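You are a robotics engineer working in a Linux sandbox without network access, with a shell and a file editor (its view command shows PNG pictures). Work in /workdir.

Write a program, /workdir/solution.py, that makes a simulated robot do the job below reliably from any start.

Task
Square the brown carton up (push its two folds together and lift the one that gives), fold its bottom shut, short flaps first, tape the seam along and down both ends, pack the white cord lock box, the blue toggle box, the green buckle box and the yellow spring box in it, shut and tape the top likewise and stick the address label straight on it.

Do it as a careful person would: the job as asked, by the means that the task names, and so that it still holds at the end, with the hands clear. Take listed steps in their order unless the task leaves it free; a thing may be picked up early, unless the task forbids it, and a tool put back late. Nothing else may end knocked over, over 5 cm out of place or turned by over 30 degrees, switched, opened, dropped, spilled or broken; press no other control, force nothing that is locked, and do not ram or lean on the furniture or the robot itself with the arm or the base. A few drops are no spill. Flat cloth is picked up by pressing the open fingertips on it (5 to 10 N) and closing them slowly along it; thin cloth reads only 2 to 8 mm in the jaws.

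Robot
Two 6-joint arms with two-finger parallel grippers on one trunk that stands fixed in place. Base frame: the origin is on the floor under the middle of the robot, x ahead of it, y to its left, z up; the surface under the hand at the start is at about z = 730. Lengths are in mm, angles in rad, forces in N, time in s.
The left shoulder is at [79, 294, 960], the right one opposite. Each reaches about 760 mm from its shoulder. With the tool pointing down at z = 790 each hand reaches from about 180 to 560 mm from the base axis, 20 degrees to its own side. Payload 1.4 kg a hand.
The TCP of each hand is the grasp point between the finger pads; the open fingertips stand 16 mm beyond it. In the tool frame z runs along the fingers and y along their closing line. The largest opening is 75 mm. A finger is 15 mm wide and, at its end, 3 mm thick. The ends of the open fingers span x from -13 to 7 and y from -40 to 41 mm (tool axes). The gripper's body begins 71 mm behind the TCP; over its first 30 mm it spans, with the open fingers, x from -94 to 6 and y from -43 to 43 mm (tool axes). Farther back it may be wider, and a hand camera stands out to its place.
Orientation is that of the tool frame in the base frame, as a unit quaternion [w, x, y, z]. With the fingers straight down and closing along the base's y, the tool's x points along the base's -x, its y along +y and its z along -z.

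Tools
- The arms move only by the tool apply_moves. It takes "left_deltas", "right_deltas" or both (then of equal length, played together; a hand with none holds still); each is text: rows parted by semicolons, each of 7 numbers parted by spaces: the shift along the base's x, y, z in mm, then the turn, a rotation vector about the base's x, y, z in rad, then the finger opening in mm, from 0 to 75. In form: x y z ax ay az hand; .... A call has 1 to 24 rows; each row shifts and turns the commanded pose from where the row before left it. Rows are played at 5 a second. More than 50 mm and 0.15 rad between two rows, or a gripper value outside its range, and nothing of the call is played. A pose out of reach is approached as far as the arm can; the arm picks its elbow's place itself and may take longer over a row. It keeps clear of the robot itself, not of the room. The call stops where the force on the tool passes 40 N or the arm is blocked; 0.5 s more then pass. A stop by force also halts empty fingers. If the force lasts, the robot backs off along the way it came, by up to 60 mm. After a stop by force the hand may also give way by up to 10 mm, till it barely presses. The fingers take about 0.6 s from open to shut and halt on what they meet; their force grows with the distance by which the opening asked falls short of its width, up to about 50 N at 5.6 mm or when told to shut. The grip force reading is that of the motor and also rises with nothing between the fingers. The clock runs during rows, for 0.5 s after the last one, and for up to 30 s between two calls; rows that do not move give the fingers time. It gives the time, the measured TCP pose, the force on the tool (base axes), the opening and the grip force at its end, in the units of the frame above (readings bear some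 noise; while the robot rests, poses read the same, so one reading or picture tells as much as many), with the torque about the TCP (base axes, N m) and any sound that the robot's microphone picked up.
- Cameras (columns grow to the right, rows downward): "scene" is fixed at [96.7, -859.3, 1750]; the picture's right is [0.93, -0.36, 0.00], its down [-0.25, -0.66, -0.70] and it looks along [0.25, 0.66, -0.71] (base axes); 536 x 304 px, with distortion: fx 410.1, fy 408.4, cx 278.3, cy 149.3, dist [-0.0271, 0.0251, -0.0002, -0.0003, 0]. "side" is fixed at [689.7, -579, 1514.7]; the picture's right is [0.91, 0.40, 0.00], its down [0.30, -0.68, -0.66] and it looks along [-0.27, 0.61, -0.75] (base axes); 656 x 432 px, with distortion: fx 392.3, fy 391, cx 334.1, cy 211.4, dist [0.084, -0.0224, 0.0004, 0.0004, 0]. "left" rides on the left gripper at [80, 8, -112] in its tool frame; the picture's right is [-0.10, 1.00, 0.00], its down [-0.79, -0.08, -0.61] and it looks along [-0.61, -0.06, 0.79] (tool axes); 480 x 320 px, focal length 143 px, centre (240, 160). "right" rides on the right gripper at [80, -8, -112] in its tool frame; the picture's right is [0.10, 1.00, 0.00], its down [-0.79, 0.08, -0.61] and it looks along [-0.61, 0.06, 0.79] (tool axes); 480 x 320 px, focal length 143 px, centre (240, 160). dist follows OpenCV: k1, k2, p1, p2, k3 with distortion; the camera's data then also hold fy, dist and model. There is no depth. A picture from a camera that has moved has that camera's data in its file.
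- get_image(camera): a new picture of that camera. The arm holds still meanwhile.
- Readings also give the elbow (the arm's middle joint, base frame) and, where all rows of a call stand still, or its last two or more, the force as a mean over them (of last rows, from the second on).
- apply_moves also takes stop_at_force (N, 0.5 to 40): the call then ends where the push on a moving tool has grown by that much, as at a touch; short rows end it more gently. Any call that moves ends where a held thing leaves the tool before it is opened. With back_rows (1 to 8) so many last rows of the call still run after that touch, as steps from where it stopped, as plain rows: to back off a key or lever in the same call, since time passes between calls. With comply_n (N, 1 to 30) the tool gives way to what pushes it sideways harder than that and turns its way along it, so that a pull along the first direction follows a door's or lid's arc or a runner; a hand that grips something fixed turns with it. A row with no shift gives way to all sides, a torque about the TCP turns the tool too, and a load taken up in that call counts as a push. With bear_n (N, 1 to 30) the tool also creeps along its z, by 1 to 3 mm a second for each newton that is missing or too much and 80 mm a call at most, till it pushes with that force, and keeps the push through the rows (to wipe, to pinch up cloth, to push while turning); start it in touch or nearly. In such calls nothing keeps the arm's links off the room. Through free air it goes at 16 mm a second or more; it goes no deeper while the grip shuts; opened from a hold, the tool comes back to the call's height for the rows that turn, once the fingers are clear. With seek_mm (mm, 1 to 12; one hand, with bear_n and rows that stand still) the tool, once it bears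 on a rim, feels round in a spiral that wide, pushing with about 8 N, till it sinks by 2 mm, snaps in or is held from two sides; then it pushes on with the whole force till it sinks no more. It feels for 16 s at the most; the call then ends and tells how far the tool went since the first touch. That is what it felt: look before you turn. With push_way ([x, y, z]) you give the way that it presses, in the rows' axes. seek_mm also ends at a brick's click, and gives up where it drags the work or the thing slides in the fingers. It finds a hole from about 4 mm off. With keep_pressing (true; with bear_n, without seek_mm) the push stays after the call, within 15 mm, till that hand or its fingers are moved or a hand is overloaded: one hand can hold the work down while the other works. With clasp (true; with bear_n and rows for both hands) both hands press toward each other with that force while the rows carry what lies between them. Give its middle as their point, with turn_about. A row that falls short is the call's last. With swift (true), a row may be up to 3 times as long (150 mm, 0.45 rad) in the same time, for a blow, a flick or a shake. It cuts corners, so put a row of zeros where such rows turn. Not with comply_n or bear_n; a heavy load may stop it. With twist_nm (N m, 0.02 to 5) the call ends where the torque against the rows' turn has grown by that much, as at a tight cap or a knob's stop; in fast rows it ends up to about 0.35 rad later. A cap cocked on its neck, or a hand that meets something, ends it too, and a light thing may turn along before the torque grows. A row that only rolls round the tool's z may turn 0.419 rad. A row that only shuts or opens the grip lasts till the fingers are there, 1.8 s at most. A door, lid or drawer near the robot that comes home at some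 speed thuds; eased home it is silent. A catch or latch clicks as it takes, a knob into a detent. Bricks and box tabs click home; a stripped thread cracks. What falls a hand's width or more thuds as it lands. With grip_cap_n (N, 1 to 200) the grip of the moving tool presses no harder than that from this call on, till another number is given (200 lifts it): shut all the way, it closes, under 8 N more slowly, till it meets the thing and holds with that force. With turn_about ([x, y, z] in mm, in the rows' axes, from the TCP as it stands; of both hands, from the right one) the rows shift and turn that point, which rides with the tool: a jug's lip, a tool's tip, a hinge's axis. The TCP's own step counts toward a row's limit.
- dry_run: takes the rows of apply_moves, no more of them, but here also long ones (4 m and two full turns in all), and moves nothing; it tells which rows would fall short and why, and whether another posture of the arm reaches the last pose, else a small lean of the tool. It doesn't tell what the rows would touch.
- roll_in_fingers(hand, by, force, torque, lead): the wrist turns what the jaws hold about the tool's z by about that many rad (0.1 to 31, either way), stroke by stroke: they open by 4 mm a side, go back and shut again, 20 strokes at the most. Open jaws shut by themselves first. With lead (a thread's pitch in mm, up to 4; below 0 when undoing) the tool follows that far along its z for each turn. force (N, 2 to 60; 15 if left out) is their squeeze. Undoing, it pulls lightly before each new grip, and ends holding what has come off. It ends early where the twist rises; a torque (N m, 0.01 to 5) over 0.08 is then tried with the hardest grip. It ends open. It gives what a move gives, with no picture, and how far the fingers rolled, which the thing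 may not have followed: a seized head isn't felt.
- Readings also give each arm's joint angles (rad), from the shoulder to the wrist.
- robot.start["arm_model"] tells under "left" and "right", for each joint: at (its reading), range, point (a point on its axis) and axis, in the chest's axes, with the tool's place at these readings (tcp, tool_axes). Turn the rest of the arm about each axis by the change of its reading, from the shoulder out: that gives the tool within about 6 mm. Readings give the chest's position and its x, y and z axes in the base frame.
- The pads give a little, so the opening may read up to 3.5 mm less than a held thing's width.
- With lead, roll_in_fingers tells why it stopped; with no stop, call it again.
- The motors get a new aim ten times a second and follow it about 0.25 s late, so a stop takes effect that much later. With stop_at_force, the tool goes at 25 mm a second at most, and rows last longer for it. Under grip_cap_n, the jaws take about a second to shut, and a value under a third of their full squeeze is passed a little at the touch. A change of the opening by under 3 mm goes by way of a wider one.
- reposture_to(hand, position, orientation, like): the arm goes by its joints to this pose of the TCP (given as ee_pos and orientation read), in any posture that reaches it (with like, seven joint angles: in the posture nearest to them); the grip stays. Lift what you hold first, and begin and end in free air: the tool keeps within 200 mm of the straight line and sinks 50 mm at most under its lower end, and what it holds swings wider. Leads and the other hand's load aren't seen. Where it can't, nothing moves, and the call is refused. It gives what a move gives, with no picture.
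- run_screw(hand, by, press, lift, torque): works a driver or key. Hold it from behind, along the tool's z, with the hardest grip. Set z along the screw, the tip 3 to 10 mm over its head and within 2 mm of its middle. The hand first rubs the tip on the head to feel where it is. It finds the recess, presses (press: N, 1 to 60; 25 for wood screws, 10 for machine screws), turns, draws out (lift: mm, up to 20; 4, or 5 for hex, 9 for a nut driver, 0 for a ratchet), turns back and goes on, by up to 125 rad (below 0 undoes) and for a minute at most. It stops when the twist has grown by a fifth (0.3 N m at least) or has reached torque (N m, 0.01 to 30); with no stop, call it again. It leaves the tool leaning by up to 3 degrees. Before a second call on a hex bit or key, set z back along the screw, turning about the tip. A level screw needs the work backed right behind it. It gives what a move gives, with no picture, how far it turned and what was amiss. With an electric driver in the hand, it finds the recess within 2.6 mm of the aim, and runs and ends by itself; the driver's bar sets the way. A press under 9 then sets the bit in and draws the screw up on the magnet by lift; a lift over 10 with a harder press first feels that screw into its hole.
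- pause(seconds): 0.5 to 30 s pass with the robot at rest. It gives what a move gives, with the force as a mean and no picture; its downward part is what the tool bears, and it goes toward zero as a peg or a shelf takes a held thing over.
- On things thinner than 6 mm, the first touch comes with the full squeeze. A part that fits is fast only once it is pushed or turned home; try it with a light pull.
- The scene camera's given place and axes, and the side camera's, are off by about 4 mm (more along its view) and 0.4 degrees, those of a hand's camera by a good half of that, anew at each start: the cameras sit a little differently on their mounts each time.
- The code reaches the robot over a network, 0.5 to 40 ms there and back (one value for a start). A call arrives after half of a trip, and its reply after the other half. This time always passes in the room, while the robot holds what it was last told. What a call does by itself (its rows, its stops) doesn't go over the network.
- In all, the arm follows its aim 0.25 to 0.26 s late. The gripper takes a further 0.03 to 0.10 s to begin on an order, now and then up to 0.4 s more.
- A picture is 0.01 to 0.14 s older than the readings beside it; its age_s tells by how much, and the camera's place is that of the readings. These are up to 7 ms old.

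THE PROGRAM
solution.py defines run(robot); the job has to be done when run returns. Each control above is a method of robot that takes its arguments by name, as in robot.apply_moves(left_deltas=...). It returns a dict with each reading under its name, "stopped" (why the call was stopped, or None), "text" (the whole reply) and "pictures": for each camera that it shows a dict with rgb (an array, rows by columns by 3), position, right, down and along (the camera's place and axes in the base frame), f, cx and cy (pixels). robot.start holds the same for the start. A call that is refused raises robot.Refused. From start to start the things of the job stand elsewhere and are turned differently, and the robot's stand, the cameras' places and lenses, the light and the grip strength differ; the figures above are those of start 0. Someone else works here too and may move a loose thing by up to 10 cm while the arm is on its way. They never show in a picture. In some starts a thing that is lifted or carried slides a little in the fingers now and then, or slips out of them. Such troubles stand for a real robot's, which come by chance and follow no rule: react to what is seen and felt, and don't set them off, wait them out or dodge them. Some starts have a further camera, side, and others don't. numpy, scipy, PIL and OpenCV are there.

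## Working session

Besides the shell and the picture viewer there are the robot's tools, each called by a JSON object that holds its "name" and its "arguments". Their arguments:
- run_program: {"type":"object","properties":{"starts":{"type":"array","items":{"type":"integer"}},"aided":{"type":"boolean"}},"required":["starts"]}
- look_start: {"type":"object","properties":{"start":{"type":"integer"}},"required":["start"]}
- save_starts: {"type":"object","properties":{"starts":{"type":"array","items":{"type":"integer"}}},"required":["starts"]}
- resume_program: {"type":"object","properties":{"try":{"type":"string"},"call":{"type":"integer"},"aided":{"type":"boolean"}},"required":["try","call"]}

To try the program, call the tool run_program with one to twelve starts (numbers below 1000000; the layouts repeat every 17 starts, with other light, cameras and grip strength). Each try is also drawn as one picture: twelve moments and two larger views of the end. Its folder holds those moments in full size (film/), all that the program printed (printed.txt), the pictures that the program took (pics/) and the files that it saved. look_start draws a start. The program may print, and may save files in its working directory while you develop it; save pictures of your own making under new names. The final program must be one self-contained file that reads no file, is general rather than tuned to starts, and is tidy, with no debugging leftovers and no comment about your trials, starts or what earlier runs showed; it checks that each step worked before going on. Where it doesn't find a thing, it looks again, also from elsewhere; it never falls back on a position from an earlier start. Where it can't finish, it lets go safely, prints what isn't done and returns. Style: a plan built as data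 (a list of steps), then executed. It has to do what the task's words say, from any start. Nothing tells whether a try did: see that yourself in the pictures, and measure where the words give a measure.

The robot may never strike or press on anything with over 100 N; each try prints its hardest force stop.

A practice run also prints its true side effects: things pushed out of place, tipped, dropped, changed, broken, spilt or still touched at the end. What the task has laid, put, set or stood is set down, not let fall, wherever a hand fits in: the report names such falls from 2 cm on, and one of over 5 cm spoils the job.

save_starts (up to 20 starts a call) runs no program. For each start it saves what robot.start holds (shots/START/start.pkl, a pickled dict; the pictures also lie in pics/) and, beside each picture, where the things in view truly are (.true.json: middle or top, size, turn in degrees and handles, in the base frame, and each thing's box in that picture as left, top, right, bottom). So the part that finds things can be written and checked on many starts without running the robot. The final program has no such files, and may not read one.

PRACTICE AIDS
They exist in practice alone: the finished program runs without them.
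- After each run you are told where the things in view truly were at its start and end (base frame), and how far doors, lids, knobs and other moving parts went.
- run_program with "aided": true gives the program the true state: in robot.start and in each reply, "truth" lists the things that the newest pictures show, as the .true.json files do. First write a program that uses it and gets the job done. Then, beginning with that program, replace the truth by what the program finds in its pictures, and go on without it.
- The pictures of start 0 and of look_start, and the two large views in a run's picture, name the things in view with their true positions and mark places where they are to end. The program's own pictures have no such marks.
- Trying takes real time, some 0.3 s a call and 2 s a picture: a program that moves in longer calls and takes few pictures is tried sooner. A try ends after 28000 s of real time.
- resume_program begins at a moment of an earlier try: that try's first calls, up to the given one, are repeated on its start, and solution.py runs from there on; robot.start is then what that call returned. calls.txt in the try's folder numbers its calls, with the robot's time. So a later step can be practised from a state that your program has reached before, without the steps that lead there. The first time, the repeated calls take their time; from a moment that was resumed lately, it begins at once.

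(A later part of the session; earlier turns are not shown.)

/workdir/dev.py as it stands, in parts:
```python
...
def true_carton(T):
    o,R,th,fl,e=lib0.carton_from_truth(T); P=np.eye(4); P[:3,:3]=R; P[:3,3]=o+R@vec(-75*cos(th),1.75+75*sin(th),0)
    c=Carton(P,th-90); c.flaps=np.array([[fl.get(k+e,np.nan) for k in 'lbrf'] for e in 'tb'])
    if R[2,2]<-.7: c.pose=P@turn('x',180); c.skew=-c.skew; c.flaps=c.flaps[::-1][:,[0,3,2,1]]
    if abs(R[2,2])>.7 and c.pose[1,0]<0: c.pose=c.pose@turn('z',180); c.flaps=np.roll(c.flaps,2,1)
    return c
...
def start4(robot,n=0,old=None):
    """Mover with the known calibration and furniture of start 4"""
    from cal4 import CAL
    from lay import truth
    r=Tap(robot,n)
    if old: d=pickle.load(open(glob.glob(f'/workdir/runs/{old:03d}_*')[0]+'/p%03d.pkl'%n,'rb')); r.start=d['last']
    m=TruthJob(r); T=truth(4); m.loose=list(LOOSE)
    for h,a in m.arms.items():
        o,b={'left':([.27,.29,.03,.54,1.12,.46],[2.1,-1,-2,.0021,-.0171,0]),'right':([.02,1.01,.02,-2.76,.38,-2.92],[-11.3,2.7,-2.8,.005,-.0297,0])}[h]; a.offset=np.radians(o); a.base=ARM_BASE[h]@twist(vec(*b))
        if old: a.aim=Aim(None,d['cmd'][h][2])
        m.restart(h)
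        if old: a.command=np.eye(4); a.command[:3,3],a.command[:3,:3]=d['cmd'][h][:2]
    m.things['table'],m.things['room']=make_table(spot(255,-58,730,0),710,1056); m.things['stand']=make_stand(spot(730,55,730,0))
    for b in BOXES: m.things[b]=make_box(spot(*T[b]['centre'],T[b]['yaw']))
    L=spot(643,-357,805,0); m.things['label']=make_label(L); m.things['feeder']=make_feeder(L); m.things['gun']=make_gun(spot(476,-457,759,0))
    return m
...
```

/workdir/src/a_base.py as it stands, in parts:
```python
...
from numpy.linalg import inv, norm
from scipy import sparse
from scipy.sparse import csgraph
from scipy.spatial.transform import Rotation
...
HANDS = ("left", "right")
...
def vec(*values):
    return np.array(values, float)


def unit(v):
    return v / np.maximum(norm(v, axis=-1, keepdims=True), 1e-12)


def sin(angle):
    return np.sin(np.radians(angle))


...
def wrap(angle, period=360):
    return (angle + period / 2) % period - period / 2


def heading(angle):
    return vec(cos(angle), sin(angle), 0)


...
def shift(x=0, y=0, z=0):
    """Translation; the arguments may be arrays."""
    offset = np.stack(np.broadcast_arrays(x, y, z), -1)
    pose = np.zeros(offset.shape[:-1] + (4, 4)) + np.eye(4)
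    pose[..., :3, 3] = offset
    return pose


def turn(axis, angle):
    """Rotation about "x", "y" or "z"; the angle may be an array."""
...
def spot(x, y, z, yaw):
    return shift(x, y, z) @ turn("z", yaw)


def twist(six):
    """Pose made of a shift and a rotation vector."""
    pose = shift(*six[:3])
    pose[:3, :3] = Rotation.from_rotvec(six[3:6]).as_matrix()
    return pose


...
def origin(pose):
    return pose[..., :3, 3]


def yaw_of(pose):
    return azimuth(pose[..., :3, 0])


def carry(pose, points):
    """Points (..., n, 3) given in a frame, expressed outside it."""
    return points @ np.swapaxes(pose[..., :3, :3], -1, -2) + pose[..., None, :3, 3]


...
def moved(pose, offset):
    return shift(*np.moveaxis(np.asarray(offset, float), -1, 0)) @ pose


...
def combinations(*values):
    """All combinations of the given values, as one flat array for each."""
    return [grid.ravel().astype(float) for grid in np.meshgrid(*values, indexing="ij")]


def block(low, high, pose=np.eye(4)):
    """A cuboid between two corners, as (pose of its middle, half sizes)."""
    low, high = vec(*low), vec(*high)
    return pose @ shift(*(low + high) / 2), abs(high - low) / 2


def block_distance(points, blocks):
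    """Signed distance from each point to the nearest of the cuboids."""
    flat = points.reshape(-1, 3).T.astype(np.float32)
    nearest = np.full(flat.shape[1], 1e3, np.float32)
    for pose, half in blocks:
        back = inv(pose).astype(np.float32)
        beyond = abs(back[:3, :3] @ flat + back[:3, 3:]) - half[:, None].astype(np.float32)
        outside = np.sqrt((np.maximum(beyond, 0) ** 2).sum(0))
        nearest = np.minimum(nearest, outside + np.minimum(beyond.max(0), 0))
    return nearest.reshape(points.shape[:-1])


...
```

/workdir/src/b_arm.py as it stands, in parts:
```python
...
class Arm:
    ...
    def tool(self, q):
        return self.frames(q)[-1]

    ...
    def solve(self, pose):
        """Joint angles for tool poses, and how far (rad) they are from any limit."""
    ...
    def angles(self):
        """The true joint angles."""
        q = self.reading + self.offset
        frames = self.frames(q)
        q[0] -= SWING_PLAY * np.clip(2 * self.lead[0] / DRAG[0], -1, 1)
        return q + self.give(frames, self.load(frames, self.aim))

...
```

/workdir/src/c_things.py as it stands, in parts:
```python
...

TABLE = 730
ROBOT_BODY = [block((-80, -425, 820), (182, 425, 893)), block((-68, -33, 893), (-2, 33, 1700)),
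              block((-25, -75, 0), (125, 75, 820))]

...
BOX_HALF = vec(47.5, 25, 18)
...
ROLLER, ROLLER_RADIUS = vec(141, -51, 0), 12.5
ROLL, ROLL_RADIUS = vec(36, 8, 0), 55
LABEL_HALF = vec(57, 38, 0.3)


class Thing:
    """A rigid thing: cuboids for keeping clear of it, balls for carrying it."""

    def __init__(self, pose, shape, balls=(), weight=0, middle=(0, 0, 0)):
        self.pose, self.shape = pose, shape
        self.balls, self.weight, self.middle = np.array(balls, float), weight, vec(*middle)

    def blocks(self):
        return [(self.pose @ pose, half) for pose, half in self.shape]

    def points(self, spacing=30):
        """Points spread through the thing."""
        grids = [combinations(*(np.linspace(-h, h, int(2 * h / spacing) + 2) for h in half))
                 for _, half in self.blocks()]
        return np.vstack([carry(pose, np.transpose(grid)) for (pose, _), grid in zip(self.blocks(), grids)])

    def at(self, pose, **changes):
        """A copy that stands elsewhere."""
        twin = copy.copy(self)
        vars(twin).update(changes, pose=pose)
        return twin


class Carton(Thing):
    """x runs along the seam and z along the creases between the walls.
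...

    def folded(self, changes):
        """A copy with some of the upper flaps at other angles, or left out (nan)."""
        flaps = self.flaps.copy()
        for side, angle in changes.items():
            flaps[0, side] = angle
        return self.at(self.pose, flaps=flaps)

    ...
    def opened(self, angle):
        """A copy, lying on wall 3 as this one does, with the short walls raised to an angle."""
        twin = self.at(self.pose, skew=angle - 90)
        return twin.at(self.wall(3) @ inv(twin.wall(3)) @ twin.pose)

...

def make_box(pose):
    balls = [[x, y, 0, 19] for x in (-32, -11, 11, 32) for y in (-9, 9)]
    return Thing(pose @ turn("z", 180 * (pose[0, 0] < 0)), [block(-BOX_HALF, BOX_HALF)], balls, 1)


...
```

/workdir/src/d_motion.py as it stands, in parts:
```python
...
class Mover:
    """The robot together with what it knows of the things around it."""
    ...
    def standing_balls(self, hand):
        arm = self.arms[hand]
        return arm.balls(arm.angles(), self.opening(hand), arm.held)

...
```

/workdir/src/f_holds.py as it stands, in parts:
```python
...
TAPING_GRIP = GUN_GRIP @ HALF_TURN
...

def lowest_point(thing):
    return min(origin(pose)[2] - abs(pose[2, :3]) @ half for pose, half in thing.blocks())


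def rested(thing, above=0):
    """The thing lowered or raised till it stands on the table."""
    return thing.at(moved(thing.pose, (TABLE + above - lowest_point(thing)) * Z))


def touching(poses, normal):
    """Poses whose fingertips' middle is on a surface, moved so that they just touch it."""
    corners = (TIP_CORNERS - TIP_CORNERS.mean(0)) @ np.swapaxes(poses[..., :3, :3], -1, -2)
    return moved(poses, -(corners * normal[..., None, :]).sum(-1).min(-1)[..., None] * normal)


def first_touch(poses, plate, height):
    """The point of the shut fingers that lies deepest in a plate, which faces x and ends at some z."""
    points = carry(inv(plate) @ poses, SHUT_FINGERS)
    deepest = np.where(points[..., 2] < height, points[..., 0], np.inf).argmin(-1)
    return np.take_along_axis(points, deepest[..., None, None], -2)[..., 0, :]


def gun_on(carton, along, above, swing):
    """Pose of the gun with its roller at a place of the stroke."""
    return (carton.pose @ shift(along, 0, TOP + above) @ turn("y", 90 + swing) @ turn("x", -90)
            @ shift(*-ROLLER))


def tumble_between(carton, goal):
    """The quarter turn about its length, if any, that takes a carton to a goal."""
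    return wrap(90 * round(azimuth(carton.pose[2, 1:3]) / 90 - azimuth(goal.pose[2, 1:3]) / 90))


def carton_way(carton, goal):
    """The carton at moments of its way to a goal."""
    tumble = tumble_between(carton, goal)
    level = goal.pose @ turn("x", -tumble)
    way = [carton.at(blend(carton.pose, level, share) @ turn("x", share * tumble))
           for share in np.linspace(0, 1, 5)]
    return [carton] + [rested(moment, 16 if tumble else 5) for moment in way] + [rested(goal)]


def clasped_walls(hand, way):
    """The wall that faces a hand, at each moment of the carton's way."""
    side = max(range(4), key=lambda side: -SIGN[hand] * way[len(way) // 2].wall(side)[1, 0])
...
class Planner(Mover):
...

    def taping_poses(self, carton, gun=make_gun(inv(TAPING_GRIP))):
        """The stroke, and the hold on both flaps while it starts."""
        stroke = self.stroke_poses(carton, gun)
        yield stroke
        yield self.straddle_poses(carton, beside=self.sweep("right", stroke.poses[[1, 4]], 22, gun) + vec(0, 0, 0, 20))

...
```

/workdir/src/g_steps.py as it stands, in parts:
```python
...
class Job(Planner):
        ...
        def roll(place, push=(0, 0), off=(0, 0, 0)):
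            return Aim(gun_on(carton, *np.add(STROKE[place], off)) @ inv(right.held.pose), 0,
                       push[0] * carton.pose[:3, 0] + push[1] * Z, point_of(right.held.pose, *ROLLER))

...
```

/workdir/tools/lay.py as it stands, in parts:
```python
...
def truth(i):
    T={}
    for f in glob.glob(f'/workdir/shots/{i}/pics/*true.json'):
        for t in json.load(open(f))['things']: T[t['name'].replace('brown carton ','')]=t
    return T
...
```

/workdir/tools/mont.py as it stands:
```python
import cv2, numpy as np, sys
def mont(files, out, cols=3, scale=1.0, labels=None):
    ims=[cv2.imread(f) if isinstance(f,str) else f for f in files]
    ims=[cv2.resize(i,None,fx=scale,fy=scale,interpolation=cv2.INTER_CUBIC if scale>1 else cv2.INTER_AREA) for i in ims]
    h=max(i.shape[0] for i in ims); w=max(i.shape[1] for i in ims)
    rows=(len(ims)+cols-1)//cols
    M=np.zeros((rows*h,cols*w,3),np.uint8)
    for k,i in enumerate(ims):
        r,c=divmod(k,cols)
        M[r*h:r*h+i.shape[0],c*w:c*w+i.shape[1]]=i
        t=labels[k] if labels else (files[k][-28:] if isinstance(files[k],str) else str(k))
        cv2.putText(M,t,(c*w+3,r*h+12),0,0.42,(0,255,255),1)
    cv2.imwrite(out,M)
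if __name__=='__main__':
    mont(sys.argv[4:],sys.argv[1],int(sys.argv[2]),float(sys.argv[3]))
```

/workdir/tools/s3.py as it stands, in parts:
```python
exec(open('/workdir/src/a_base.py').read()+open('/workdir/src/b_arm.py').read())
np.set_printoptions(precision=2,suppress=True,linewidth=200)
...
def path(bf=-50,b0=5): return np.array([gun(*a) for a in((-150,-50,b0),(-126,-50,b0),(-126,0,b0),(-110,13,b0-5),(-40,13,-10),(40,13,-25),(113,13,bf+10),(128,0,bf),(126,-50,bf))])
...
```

View /workdir/v/m.png

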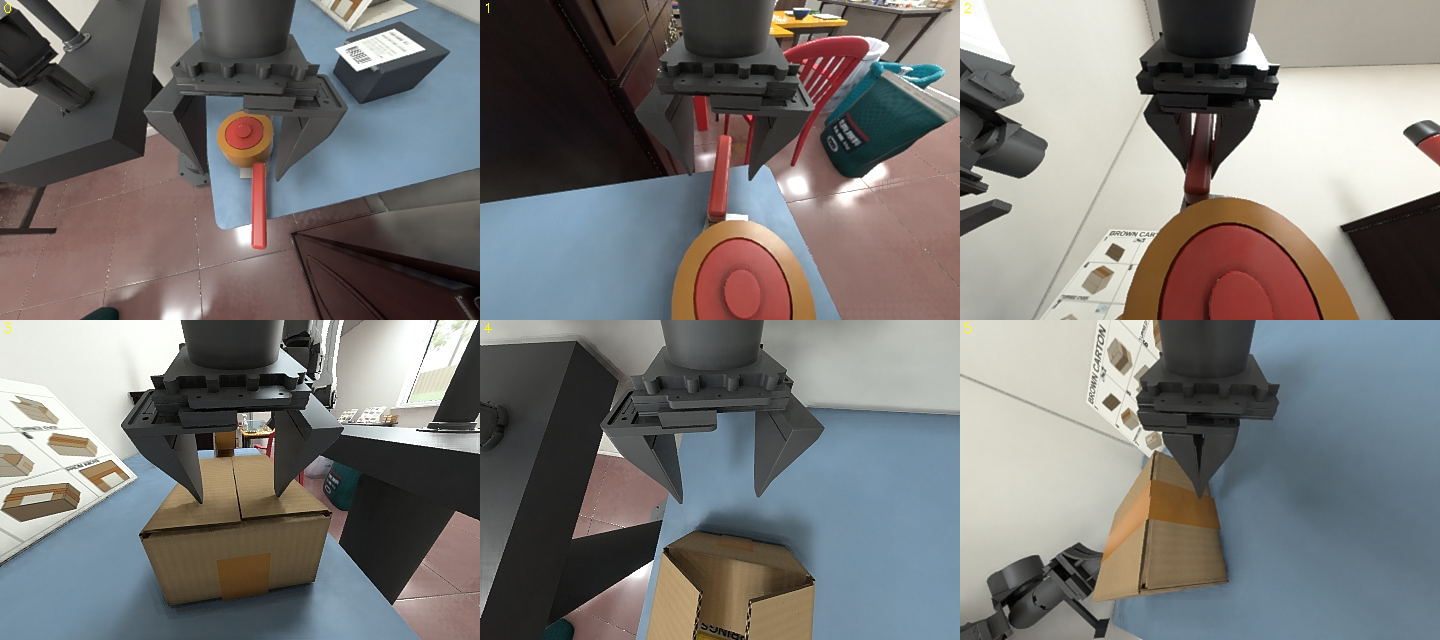

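```bash
cd /workdir && cp -r src /tmp/src_before_vision && python - <<'E'
s=open('src/a_base.py').read()
s=s.replace('''def block_distance(points, blocks):''','''def disc(middle, radius, low, high):
    """An upright cylinder, made of cuboids."""
    long, wide = 0.995 * radius, radius * sin(10)
    return [block((-long, -wide, low), (long, wide, high), spot(*middle, a)) for a in range(0, 180, 20)]


def ring(half_x, half_y, z, count=5):
    """Points round a level rectangle."""
    x, y = combinations(*[np.linspace(-1, 1, count)] * 2)
    return np.c_[half_x * x, half_y * y, z + 0 * x][np.maximum(abs(x), abs(y)) == 1]


@functools.lru_cache(None)
def cuboid_edges(half):
    pairs = []
    for k in np.flatnonzero(np.array(half) > 4):
        count = min(round(half[k] / 7), 24)
        points = np.roll(combinations((2 * np.arange(count) + 1) / count - 1, (-1, 1), (-1, 1)), k, 0).T * half
        pairs.append(np.stack([points, points + np.eye(3)[k]], 1))
    return np.concatenate(pairs)


def edge_points(blocks):
    """Points along the edges of cuboids, each paired with the point 1 mm farther along."""
    return np.concatenate([carry(pose, cuboid_edges(tuple(half))) for pose, half in blocks])


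def free_length(eye, rays, blocks):
    """How far unit rays get before they meet one of the cuboids."""
    length = np.full(len(rays), np.inf)
    for pose, half in blocks:
        start, way = (eye - origin(pose)) @ pose[:3, :3], pose[:3, :3].T @ rays.T + 1e-9
        a, b = (half - start)[:, None] / way, (-half - start)[:, None] / way
        enter, leave = np.minimum(a, b).max(0), np.maximum(a, b).min(0)
        length = np.where((0 < enter) & (enter < leave), np.minimum(length, enter), length)
    return length


def block_distance(points, blocks):''')
s=s.replace("from scipy import sparse\n","")
open('src/a_base.py','w').write(s)

s=open('src/c_things.py').read()
a=s.index("class Thing:"); b=s.index("    def blocks(self):")
s=s[:a]+'''# Colours as logarithms of red / green, blue / green and of the brightness against the table's.
PALETTE = {"table": (-0.18, 0.14, -0.1), "card": (0.18, -0.3, -0.2), "tape": (0.34, -0.62, -0.15),
           "red": (0.85, -0.1, -0.7), "yellow": (0.08, -0.62, 0.2), "green": (-0.32, -0.24, 0),
           "blue": (-0.34, 0.27, 0), "white": (0, -0.02, 0.5), "grey": (0.01, -0.04, -0.1),
           "dark": (-0.04, 0.04, -0.65), "floor": (0.35, -0.04, -0.4)}
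CARTON_COLOURS = ("card", "tape")
NOT_TABLE = tuple(colour for colour in PALETTE if colour not in ("table", "blue"))


class Thing:
    """A rigid thing, described in its own frame.

    shape: cuboids to keep clear of. balls: its bulk when carried. patches: (colours, cuboids)
    whose outlines show in a picture. marks: (colours, points) by which it is searched for.
    """

    def __init__(self, pose, shape, balls=(), weight=0, middle=(0, 0, 0), patches=(), marks=()):
        self.pose, self.shape, self.patches, self.own_marks = pose, shape, patches, marks
        self.balls, self.weight, self.middle = np.array(balls, float), weight, vec(*middle)

    def looks(self):
        return [(colours, [(self.pose @ pose, half) for pose, half in blocks])
                for colours, blocks in self.patches]

    def marks(self):
        return [(colours, carry(self.pose, points)) for colours, points in self.own_marks]

    def spread(self):
        """How far each of the values of varied may go, for a thing that rests on the table."""
        upright = abs(self.pose[2, :3]).round()
        return np.r_[40 * (1 - upright), 0.3 * upright]

    def varied(self, values):
        return self.at(self.pose @ twist(values))

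    def variants(self):
        """The states in which the thing may be found."""
        return [self]

'''+s[b:]
s=s.replace('''    def folded(self, changes):''','''    def looks(self):
        return [(CARTON_COLOURS, self.blocks())]

    def marks(self):
        corners = np.transpose(combinations((0,), (-0.9, 0.9), (-0.8, 0.8)))
        return [(CARTON_COLOURS, np.vstack([carry(pose, corners * half) for pose, half in self.blocks()]))]

    def lies(self):
        return abs(self.pose[2, 2]) < 0.5

    def spread(self):
        skew, flap = (0, 0) if self.skew < -87 else (15, 3) if self.lies() else (3, 10)
        return np.r_[super().spread(), skew, flap * (self.flaps[0] < 85)]

    def varied(self, values):
        twin = self.at(self.pose @ twist(values)).folded(dict(enumerate(self.flaps[0] + values[7:])))
        skew = self.skew + values[6]
        return twin.opened(skew + 90) if self.lies() else twin.at(twin.pose, skew=skew)

    def variants(self):
        if self.lies() and self.flaps.max() < 40:
            states = [self.opened(angle) for angle in (2, 22, 45, 70, 90, 110)]
        else:
            states = [self.folded({1: near, 3: far}) for near, far in ((0, 0), (0, 53), (53, 0), (53, 53), (90, 90))
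                      if not self.lies()]
        return [self] + states + [rested(self.at(self.pose @ turn("x", tumble))).upright()
                                  for tumble in (-90, 90) if self.skew > -30]

    def folded(self, changes):''')
a=s.index("def make_box(pose):")
s=s[:a]+'''def rested(thing, above=0):
    """The thing lowered or raised till it stands on the table."""
    lowest = min(origin(pose)[2] - abs(pose[2, :3]) @ half for pose, half in thing.blocks())
    return thing.at(moved(thing.pose, (TABLE + above - lowest) * Z))


def make_flat_carton():
    return rested(Carton(turn("x", 90), 0).opened(2))


def make_box(colour):
    shape, sticker = [block(-BOX_HALF, BOX_HALF)], [block((-39, -18, 17.5), (39, 18, 18))]
    patches = [(("white", "grey"), shape)] if colour == "white" else [((colour, "white"), shape), (("white",), sticker)]
    marks = [((colour,), ring(43, 21, 18)), (("white",), ring(28, 10, 18)), (("table",), ring(70, 48, 18))]
    balls = [[x, y, 0, 19] for x in (-32, -11, 11, 32) for y in (-9, 9)]
    return rested(Thing(np.eye(4), shape, balls, 1, patches=patches, marks=marks))


def make_gun():
    """x runs from the handle to the head, z is up when it lies on the table."""
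    handle = block((-153, -28, -17), (-33, -6, 17))
    shape = [block((-155, -29, -17), (-20, -5, 17)), block((-20, -48, -29), (92, 64, 29)),
             block((80, -65, -29), (155, -15, 29))]
    balls = ([[x, -17, 0, 19] for x in (-140, -115, -90, -65, -40)]
             + [[*(ROLL + 28 * heading(a)), 33] for a in range(0, 360, 60)]
             + [[x, y, z, 16] for x, y in ((100, -35), (122, -36), (140, -50)) for z in (-14, 14)])
    patches = [(("red",), [handle]), (("tape",), disc(ROLL, ROLL_RADIUS, -24, 24)),
               (("red",), disc(ROLL, 37, 24, 25)), (("tape", "dark"), disc(ROLLER, ROLLER_RADIUS, -25, 25))]
    circle = heading_circle = np.array([heading(a) for a in range(0, 360, 30)])
    marks = [(("red",), ring(50, 0, 18) + vec(-93, -17, 0)), (("red",), ROLL + 25 * circle + 18 * Z),
             (("tape",), ROLL + 47 * circle + 18 * Z)]
    return rested(Thing(np.eye(4), shape, balls, 4.5, (22, 0, 0), patches, marks))


def make_label():
    """The label as it lies on the feeder, from which it sticks out toward -x."""
    shape = [block(-LABEL_HALF, LABEL_HALF)]
    balls = [[x, y, 0, 8] for x in (-50, -25, 0, 25, 50) for y in (-32, 0, 32)]
    rim = ring(72, 49, 0, 7)
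    return Thing(shift(z=TABLE + FEEDER_HEIGHT), shape, balls, patches=[(("white",), shape)],
                 marks=[(("white",), ring(50, 31, 0)), (("dark",), rim[rim[:, 0] > -10])])


def make_feeder(label_pose):
    return Thing(label_pose, [block((-32, -58, -FEEDER_HEIGHT), (84, 58, -1))])


def make_stand():
    """The instruction card; the frame is on the table under the middle of its lower edge."""
    card = [block((0, -210, 0), (2, 210, 304), turn("y", 30))]
    face, around = carry(turn("y", 30), np.transpose(combinations((0,), range(-195, 196, 65), (20, 70, 150)))), \\
        ring(30, 235, 0, 7)
    return Thing(shift(z=TABLE), [block((0, -212, 0), (195, 212, 6)), block((-4, -212, 0), (20, 212, 312), turn("y", 30))],
                 patches=[(("white", "grey"), card)],
                 marks=[(("white", "grey", "card", "tape"), face), (("table",), around[around[:, 0] < 30])])


def make_table():
    """The frame is in the middle of the top, x pointing to its far edge."""
    x, y = TABLE_HALF
    return Thing(shift(z=TABLE), [block((-x, -y, -40), (x, y, 0))],
                 patches=[(("table", "blue"), [block((-x, -y, -TABLE_EDGE), (x, y, 0))])],
                 marks=[(("table",), ring(x - 35, y - 35, 0, 12)), (NOT_TABLE, ring(x + 35, y + 35, 0, 12))])


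def make_room(table_pose):
    """The walls behind and left of the table, and the sideboard on its right."""
    x, y = TABLE_HALF
    return Thing(table_pose, [block((-1000, y + 20, -700), (x, y + 300, 900)),
                              block((x, -y, -700), (x + 300, y, 900)),
                              block((200 - x, -y - 400, -700), (x, -y - 30, 320))])
'''
s=s.replace("circle = heading_circle =","circle =")
s=s.replace("TABLE = 730\n","TABLE = 730\nTABLE_HALF, TABLE_EDGE = (355, 528), 25\n").replace("LABEL_HALF = vec(57, 38, 0.3)\n\n\n","LABEL_HALF, FEEDER_HEIGHT = vec(57, 38, 0.3), 75\n\n")
open('src/c_things.py','w').write(s)
s=open('src/f_holds.py').read()
a=s.index("def lowest_point(thing):"); b=s.index("def touching(")
s=s[:a]+s[b:]
s=s.replace("gun=make_gun(inv(TAPING_GRIP))","gun=make_gun().at(inv(TAPING_GRIP))")
open('src/f_holds.py','w').write(s)
E
cat > src/e_vision.py <<'E'


# ---------------------------------------------------------------------------
# Finding things in pictures
# ---------------------------------------------------------------------------

CELL, MAP_CORNER, MAP_SIZE = 6, vec(-400, -1020), (310, 340)    # the map that is searched
COLOUR_WEIGHTS = vec(1, 1, 0.2)

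# Edge points of a patch that were found in a picture: their numbers, the planes through the
# camera on which they must lie, the size of a pixel there, and how many should have shown.
Match = collections.namedtuple("Match", "index planes pixel expected")

# A fitted thing, its edge points that were found and missed, and the doubt (mm) on its place.
Sighting = collections.namedtuple("Sighting", "thing found missed doubt")


def sample(image, pixels, how=cv2.INTER_NEAREST):
    """Values of an image at an array (m, n, 2) of pixels."""
    return cv2.remap(image, pixels.astype(np.float32), None, how, borderMode=cv2.BORDER_REPLICATE)


class Camera:
    """A fixed camera, or one that rides on an arm."""

    def __init__(self, given, arm=None):
        self.given = self.mount = given     # its pose as the robot gives it and as it truly is
        self.arm = arm
        self.balance = vec(0, -0.03, 4.8)   # the colour cast and the table's brightness


class View:
    """A picture with its pixels sorted by colour, and the robot's bulk that hides things in it."""

    def __init__(self, picture, camera, balls):
        self.lens, self.camera = picture, camera
        self.angles = camera.arm and camera.arm.angles() - camera.arm.offset
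        self.rgb = cv2.GaussianBlur(np.ascontiguousarray(picture["rgb"], np.uint8), (0, 0), 0.7)
        self.size = vec(*self.rgb.shape[1::-1])
        self.focal, self.centre = vec(picture["f"], picture.get("fy", picture["f"])), vec(picture["cx"], picture["cy"])
        self.place()
        self.screen = self.robot_depth(balls)
        self.colours = self.sort_colours()

    def place(self):
        """Where the picture was taken from, by the present calibration."""
        arm = self.camera.arm
        self.pose = arm.tool(self.angles + arm.offset) @ self.camera.mount if arm else self.camera.mount
        return self.pose

    def robot_depth(self, balls):
        """How far one sees before the robot is in the way, for every fourth pixel."""
        row, column = np.mgrid[:self.size[1]:4, :self.size[0]:4]
        flat = (np.c_[column.ravel(), row.ravel()] - self.centre) / self.focal
        rays, eye = unit(np.c_[flat, np.ones(len(flat))]) @ self.pose[:3, :3].T, origin(self.pose)
        depth = free_length(eye, rays, ROBOT_BODY)
        for centre, radius in zip(balls[:, :3] - eye, balls[:, 3]):
            along, radius = rays @ centre, radius + 1 + norm(centre) / 100
            if norm(centre) > 2 * radius:
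                hit = along > np.sqrt(centre @ centre - radius ** 2)
                depth[hit] = np.minimum(depth[hit], along[hit] - radius)
        return cv2.erode(depth.reshape(row.shape).astype(np.float32), np.ones((3, 3)))

    def tint(self, rgb):
        red, green, blue = np.moveaxis(np.log(rgb.astype(np.float32) + 4), -1, 0)
        return np.stack([red - green, blue - green, green], -1)

    def sort_colours(self):
        """The nearest colour of the palette for each pixel. The table serves as the grey card."""
        tint = self.tint(self.rgb)
        pixels, seen = self.locate(np.transpose(combinations(range(200, 800, 15), range(-600, 600, 15), (TABLE,))))
        if seen.any():
            tints = sample(tint, pixels[None, seen])[0]
            blueness = (tints - self.camera.balance) @ vec(-1, 1, 0)
            usual = np.percentile(blueness, 85)
            table = tints[abs(blueness - usual) < 0.06]
            if len(table) > 100 and abs(usual - 0.32) < 0.2:
                self.camera.balance = np.median(table, 0) - vec(*PALETTE["table"][:2], 0)
        known = ((np.array(list(PALETTE.values())) + self.camera.balance) * COLOUR_WEIGHTS).astype(np.float32)
        likeness = tint.reshape(-1, 3) @ (known * COLOUR_WEIGHTS).astype(np.float32).T - (known ** 2).sum(1) / 2
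        return likeness.argmax(1).astype(np.uint8).reshape(tint.shape[:2])

    def project(self, points):
        local = (points - origin(self.pose)) @ self.pose[:3, :3]
        flat = np.clip(local[..., :2] / np.maximum(local[..., 2:], 1e-3), -5, 5)
        if "dist" in self.lens:
            squared = np.minimum((flat ** 2).sum(-1, keepdims=True), 1.2)
            flat = flat * (1 + squared * (self.lens["dist"][0] + squared * self.lens["dist"][1]))
        return flat * self.focal + self.centre

    def locate(self, points, screens=()):
        """The pixels of some points, and which of them can be seen."""
        pixels, eye = self.project(points), origin(self.pose)
        seen = ((pixels > 3) & (pixels < self.size - 4)).all(1)
        column, row = (pixels[seen].T / 4).round().astype(int)
        distance = norm(points[seen] - eye, axis=1)
        seen[seen] = (self.screen[row, column] > distance + 10) \
            & (free_length(eye, unit(points[seen] - eye), screens) > distance - 3)
        return pixels, seen

    def shows(self, colours, pixels):
        return np.isin(list(PALETTE), colours)[sample(self.colours, pixels)]

    def match(self, colours, blocks, screens, reach):
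        """Look across the outline of some cuboids for where their colours end."""
        pairs, eye = edge_points(blocks), origin(self.pose)
        index = np.flatnonzero(self.locate(pairs[:, 0], screens)[1])
        points, tangents = pairs[index, 0], pairs[index, 1] - pairs[index, 0]
        across = unit(np.cross(points - eye, tangents))

        def clear(offset):
            return np.isinf(free_length(eye, unit(points + offset * across - eye), blocks))

        across = across * np.where(clear(0.2) & clear(5), 1, -1)[:, None]
        rim = clear(0.2) & clear(5) & ~clear(-7)
        index, points, tangents, across = index[rim], points[rim], tangents[rim], across[rim]
        if not len(index):
            return Match(index, points, points[:, 0], 0)
        here = self.project(points)
        along, out = unit(self.project(points + tangents) - here), self.project(points + across) - here
        pixel = 1 / np.maximum(abs(along[:, 0] * out[:, 1] - along[:, 1] * out[:, 0]), 0.02)
        steps = np.arange(-reach - 3, reach + 4)
        pixels = self.project(points[:, None] + (pixel[:, None] * steps)[..., None] * across[:, None])
        inside, rgb = self.shows(colours, pixels) * 1.0, sample(self.rgb, pixels, cv2.INTER_LINEAR) * 1.0
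        rgb -= 0.7 * rgb.mean(-1, keepdims=True)
        slope = norm(rgb[:, 2:] - rgb[:, :-2], axis=-1)
        ending = (inside[:, :-6] + inside[:, 1:-5]) * (2 - inside[:, 5:-1] - inside[:, 6:]) / 4
        score = ending * slope[:, 2:-2] / (1 + (steps[3:-3] / reach) ** 2)
        rows, best = np.arange(len(index)), score.argmax(1)
        before, peak, after = (slope[rows, best + k] for k in (1, 2, 3))
        offset = best - reach + np.clip((after - before) / np.maximum(4 * peak - 2 * before - 2 * after, 1), -1, 1)
        planes = unit(np.cross(points + (offset * pixel)[:, None] * across - eye, tangents))
        planes *= np.sign((planes * across).sum(1))[:, None]
        found = score[rows, best] > 2
        return Match(index[found], planes[found] @ self.pose[:3, :3], pixel[found], len(index))


def fit(views, build, spread, screens=(), reaches=(12, 7, 4, 3)):
    """Adjust some values till the things built from them fit their outlines in the pictures.

    spread tells how far each value may go; reaches, how many pixels are searched in each round.
    """
    free = np.flatnonzero(spread)
    scale, values = np.diag(spread)[free], np.zeros(len(free))

    def outlines(values):
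        things = build(values @ scale)
        return things, [(k, *patch) for k, thing in enumerate(things) for patch in thing.looks()]

    def misses(values):
        edges = [edge_points(blocks)[:, 0] for _, _, blocks in outlines(values)[1]]
        gaps = []
        for view, row in zip(views, matches):
            points = carry(inv(view.place()), np.vstack([e[m.index] for e, m in zip(edges, row)]))
            gaps.append((points * np.vstack([m.planes for m in row])).sum(1))
        return np.concatenate(gaps) / noise

    for reach in reaches:
        things, patches = outlines(values)
        for view in views:
            view.place()
        others = [[b for j, _, blocks in patches if j != k for b in blocks[::3]] for k in range(len(things))]
        matches = [[view.match(colours, blocks, [*screens, *others[k]], reach) for k, colours, blocks in patches]
                   for view in views]
        listed = [(patch[0], m) for row in matches for patch, m in zip(patches, row)]
        noise = np.hypot(np.concatenate([m.pixel for _, m in listed]) * max(reach / 4, 0.7), 1.2)
        worth = np.concatenate([np.full(len(m.index), 1 / (1 + len(m.index) / 30)) for _, m in listed])
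        miss = misses(values)
        slopes = np.stack([(misses(values + step) - miss) / 0.01 for step in 0.01 * np.eye(len(free))], 1)
        change = np.zeros(len(free))
        for _ in range(5):
            weighted = slopes.T * worth / (1 + (miss + slopes @ change) ** 2)
            knowledge = weighted @ slopes + np.eye(len(free))
            change = -np.linalg.solve(knowledge, weighted @ miss + values)
        values = values + change
    things, close = build(values @ scale), abs(misses(values)) < 2
    owner = np.concatenate([np.full(len(m.index), k) for k, m in listed])
    doubt = norm((np.sqrt(np.diag(inv(knowledge))) @ scale)[:6] * vec(1, 1, 1, 60, 60, 60))
    found = [int(close[owner == k].sum()) for k in range(len(things))]
    return [Sighting(thing, found[k], sum(m.expected for j, m in listed if j == k) - found[k], doubt)
            for k, thing in enumerate(things)]


class Chart:
    """Maps of level planes that tell where the pictures agree on a colour."""

    def __init__(self, views):
        self.views, self.planes = views, {}
        self.cells = MAP_CORNER + CELL * np.transpose(combinations(*map(range, MAP_SIZE)))

    def agreement(self, colours, z):
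        if z not in self.planes:
            votes = np.zeros((len(PALETTE), len(self.cells)), np.int8)
            for view in self.views:
                pixels, seen = view.locate(np.c_[self.cells, np.full(len(self.cells), z)])
                column, row = pixels[seen].T.round().astype(int)
                votes[view.colours[row, column], np.flatnonzero(seen)] += 1
            self.planes[z] = votes
        votes = self.planes[z]
        total = votes.sum(0, np.float32)
        return ((1.5 * votes[np.isin(list(PALETTE), colours)].sum(0, np.float32) - 0.5 * total)
                / (total + 0.5)).reshape(MAP_SIZE)

    def search(self, thing, turns, allowed, count=3):
        """The likeliest places of a thing, turned by one of some angles, in the allowed cells."""
        middle, agreement = origin(thing.pose) * vec(1, 1, 0), functools.lru_cache(None)(self.agreement)
        cells = np.transpose(np.unravel_index(np.flatnonzero(allowed), MAP_SIZE))
        scores = np.zeros((len(turns), len(cells)), np.float32)
        for colours, points in thing.marks():
            offsets = (carry(turn("z", np.array(turns)), points - middle)[..., :2] / CELL).round().astype(int)
            for k, height in enumerate(points[:, 2] - TABLE):
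                plane = agreement(colours, TABLE + round(height / 19) * 19).ravel()
                scores += plane.take(cells @ (MAP_SIZE[1], 1) + (offsets[:, k] @ (MAP_SIZE[1], 1))[:, None],
                                     mode="wrap") / len(points)
        places = MAP_CORNER + CELL * cells
        for _ in range(count):
            k, cell = np.unravel_index(scores.argmax(), scores.shape)
            yield thing.at(spot(*places[cell], 0, turns[k]) @ moved(thing.pose, -middle))
            scores[np.ix_(abs(wrap(np.subtract(turns, turns[k]))) < 25, norm(places - places[cell], axis=1) < 40)] = -9
E
python - <<'E'
s=open('/workdir/dev.py').read()
s=s.replace("m.things['table'],m.things['room']=make_table(spot(255,-58,730,0),710,1056); m.things['stand']=make_stand(spot(730,55,730,0))","P=spot(610,-58,730,0); m.things['table'],m.things['room']=make_table().at(P),make_room(P); m.things['stand']=make_stand().at(spot(730,48,730,0))")
s=s.replace("make_box(spot(*T[b]['centre'],T[b]['yaw']))","make_box(b.split()[0]).at(spot(*T[b]['centre'],wrap(T[b]['yaw'],180)))").replace("make_label(L)","make_label().at(L)").replace("make_gun(spot(476,-457,759,0))","make_gun().at(spot(476,-457,759,0))")
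s+='''
def cam_pose(p):
    P=shift(*p['position']); P[:3,:3]=np.c_[p['right'],p['down'],p['along']]; return P
COL=np.array([(140,170,200),(170,130,80),(230,140,20),(255,0,0),(255,255,0),(0,200,0),(0,0,255),(255,255,255),(150,150,150),(30,30,30),(150,80,90)],np.uint8)
def draw(v,things,s=1.0,classes=False,reach=3):
    im=cv2.resize((COL[v.colours] if classes else v.lens['rgb'])[:,:,::-1],None,fx=s,fy=s,interpolation=cv2.INTER_CUBIC).copy()
    cv2.drawContours(im,cv2.findContours(cv2.resize(np.isfinite(v.screen).astype(np.uint8),im.shape[1::-1],interpolation=0),cv2.RETR_LIST,cv2.CHAIN_APPROX_NONE)[0],-1,(255,0,255),1)
    for t in things:
        for col,bl in t.looks():
            E=edge_points(bl)[:,0]; mm=v.match(col,bl,[],reach)
            for u in v.project(E): cv2.circle(im,tuple(((u+.5)*s-.5).round().astype(int).tolist()),0,(0,0,255),-1)
            for u in v.project(E[mm.index]): cv2.circle(im,tuple(((u+.5)*s-.5).round().astype(int).tolist()),1,(0,255,0),-1)
    return im[::-1,::-1].copy() if v.camera.arm else im
'''
open('/workdir/dev.py','w').write(s)
E
cat > /tmp/t.py <<'E'
import sys; sys.path[:0]=['/workdir','/workdir/tools']
from dev import *
from lay import start,truth
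from mont import mont
ims=[]
for i in range(34):
    class R: start=start(i); Refused=Exception
    m=Mover(R); t0=time.time(); p=R.start['pictures']['scene']; balls=np.vstack([m.standing_balls(h) for h in HANDS])
    v=View(p,Camera(cam_pose(p)),balls); ch=Chart([v]); o=[]; TH=[]
    for t,turns in ((make_table(),range(-60,61,4)),(make_stand(),range(-60,61,6)),(make_flat_carton(),range(0,180,6))):
        al=norm(ch.cells-(550,0),axis=1)<450 if not TH else block_distance(np.c_[ch.cells,0*ch.cells[:,0]+710],TH[0].blocks())<0
        S=[fit([v],lambda x:[c.varied(x)],c.spread())[0] for c in ch.search(t,turns,al,1)]
        s=S[0]; TH.append(s.thing); o.append('%4.0f %4.0f %5.1f %3d/%-3d %.1f'%(*origin(s.thing.pose)[:2],yaw_of(s.thing.pose),s.found,s.missed,s.doubt))
    T=truth(i%17); T.update(truth(i%17+17)); c=true_carton(T); rel=inv(TH[0].pose)@TH[1].pose
    print(i,' | '.join(o),(origin(TH[2].pose)-origin(c.pose)).round(),'stand',origin(rel)[:2].round(),round(yaw_of(rel)),'%.1fs'%(time.time()-t0))
    if i in(2,7,12,15): ims+=[draw(v,TH),draw(v,[],classes=True)]
mont(ims,'v/m.png',4,.75)
E
python /tmp/t.py
```

```text
0  566   67   0.1  24/32  3.1 |  698   64  -0.1  38/54  3.2 |  388  -88 108.6  67/6   1.7 [ 4. 14. -0.] stand [132.  -3.] 0 0.2s
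1  669   28   0.6  14/40  4.1 |  789  151   0.3  42/50  2.4 |  504   48  90.0  73/0   1.4 [ 6.  0. -0.] stand [122. 122.] 0 0.2s
2  563  373  46.4  27/27  3.0 |  494  598  46.5  37/55  2.2 |  383  233 144.1 127/0   1.5 [-1. -4. -0.] stand [116. 205.] 0 0.2s
3  568  141   0.1  28/51  2.6 |  920 -103  -0.3  24/47  26.7 |  453  -32  80.9 112/0   1.7 [-1.  7. -0.] stand [ 352. -245.] 0 0.3s
4  625  -62  -0.7  33/26  2.5 |  737   52   0.3  40/52  2.3 |  451  -51  89.9  80/0   1.3 [ 3.  1. -0.] stand [111. 115.] 1 0.3s
5  677  -20  -0.2  28/30  2.5 |  751  205   9.2  24/92  3.6 |  519  -72 132.2  84/0   1.4 [ 5. -6. -0.] stand [ 74. 225.] 9 0.3s
6  620  146  -1.3  22/47  2.5 |  735   94  -1.1  27/89  2.5 |  414  -45  63.6  78/0   1.5 [-1.  3. -0.] stand [116. -49.] 0 0.3s
7  572  -78   0.6  39/23  2.4 |  687   96  -1.3  53/39  3.6 |  409   39  91.1  93/0   1.6 [ 3.  5. -0.] stand [117. 172.] -2 0.3s
8  580  222  -0.3  24/43  40.0 |  664  147   6.1  30/86  3.6 |  379  -24  97.8  83/1   1.3 [ 7. 11. -0.] stand [ 84. -75.] 6 0.3s
9  564  -90   0.4  43/9   2.6 |  632 -105   1.4  27/62  4.3 |  427  -73  73.2  85/0   1.6 [-3. -5. -0.] stand [ 68. -16.] 1 0.3s
10  701   40   0.0  21/41  3.6 |  831  250   2.4  24/68  3.6 |  497 -122  84.2  65/0   1.6 [-6.  3. -0.] stand [130. 209.] 2 0.2s
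11  771  225 -21.4   8/81  2.7 |  734  275   1.4  24/92  3.8 |  425   38 118.3  69/1   1.5 [-2.  2. -0.] stand [-53.  33.] 23 0.2s
12  515  -40   1.2  33/18  2.9 |  628   96   0.4  48/43  4.5 |  326  -65 102.4 105/2   1.7 [-2. -6. -0.] stand [115. 134.] -1 0.3s
13  516  -97   0.7  24/32  3.5 |  610   30   3.2  47/44  3.5 |  337  -98  71.4  91/3   1.6 [ 1. -2. -0.] stand [ 96. 125.] 2 0.3s
14  974   52   8.3  18/54  2.8 |  810  243   4.8  25/91  3.3 |  618   57   4.6  10/82  40.3 [135.  70.  -0.] stand [-135.  213.] -3 0.3s
15  238  203  38.3   9/37  3.4 |  641 -136 -40.2  22/66  3.3 |  275 -205  44.2  68/0   1.8 [ 3. -1. -0.] stand [ 106. -516.] -79 0.3s
16  632  -47  -0.8  33/19  3.3 |  731   87   3.5  32/84  3.8 |  443  -50 112.3  84/0   1.8 [11. 17. -0.] stand [ 97. 136.] 4 0.3s
17  764  372  20.2  10/47  6.3 |  680 -125  -7.5  12/104 3.5 |  632  -14  24.3  15/68  3.9 [248.  88.  -0.] stand [-251. -438.] -28 0.3s
18  984   41   3.2  23/60  2.7 |  780  154   0.3  40/52  2.6 |  674  111   1.4  24/60  2.5 [176.  63.  -0.] stand [-197.  124.] -3 0.3s
19  559  383  45.7  36/20  2.3 |  492  602  46.2  49/43  2.8 |  380  236 143.8  93/0   1.4 [-3. -1. -0.] stand [110. 201.] 0 0.3s
20  553  -17   0.2  44/21  2.0 |  630   93 -11.7  46/43  4.1 |  439  -40  80.7  84/0   1.6 [-15.  -0.  -0.] stand [ 77. 109.] -12 0.4s
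21  621  -56   0.0  38/21  2.4 |  731   62   0.7  46/46  2.4 |  447  -38  90.2  66/0   1.7 [-1. 14. -0.] stand [110. 118.] 1 0.3s
22  674  192  -0.7  13/59  3.3 |  742  210   8.7  25/91  3.7 |  512  -66 131.8  84/1   1.4 [-3. -0. -0.] stand [68. 18.] 9 0.3s
23  615  -65   0.2  32/30  2.8 |  728   48  -0.4  36/56  3.1 |  408  -41  63.9  93/1   1.5 [-7.  6. -0.] stand [113. 113.] -1 0.3s
24  575  -61   0.1  30/25  2.8 |  690  115  -0.9  44/46  6.0 |  408   49  91.6  82/0   1.8 [ 2. 15. -0.] stand [116. 175.] -1 0.3s
25  570  -27   1.1  42/18  2.2 |  647  128   7.0  55/37  2.7 |  371  -35  98.7  81/2   1.4 [-1. -0. -0.] stand [ 81. 153.] 6 0.3s
26  568  -76   0.1  48/10  2.3 |  646   11   1.7  42/50  3.2 |  429  -66  73.3  83/0   1.6 [-1.  2. -0.] stand [78. 87.] 2 0.3s
27  727  153  -0.8  32/43  2.4 |  849  215   2.4  29/63  4.5 |  506 -117  83.7 102/1   1.7 [ 3.  8. -0.] stand [122.  65.] 3 0.3s
28  592  264   3.6  10/63  5.2 |  730  253   1.6  25/67  3.5 |  424   19 118.8  58/15  1.8 [ -3. -17.  -0.] stand [138. -19.] -2 0.3s
29  518  -16   0.9  29/24  3.4 |  631  111   0.3  38/54  2.7 |  328  -50 102.0 100/0   1.6 [-0.  9. -0.] stand [115. 125.] -1 0.3s
30  826  -55  -0.2  11/55  4.1 |  611   46   3.8  45/47  2.3 |  505  -14   6.3  14/53  3.3 [169.  82.  -0.] stand [-215.  101.] 4 0.3s
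31  924  269   8.8  13/79  4.3 |  810  170   4.6  47/45  1.9 | 1010  191   0.6  20/63  3.4 [527. 203.  -0.] stand [-127.  -81.] -4 0.3s
32  193  156  45.0  10/44  6.6 |  558 -232 -39.8  36/54  2.1 |  365 -207 133.4  21/43  4.2 [92. -3. -0.] stand [ -16. -533.] -85 0.3s
33  607  -50   0.2  23/32  3.9 |  706   74   5.1  40/52  2.8 |  483 -183 113.1  38/46  2.4 [  52. -116.   -0.] stand [ 99. 124.] 5 0.3s
```

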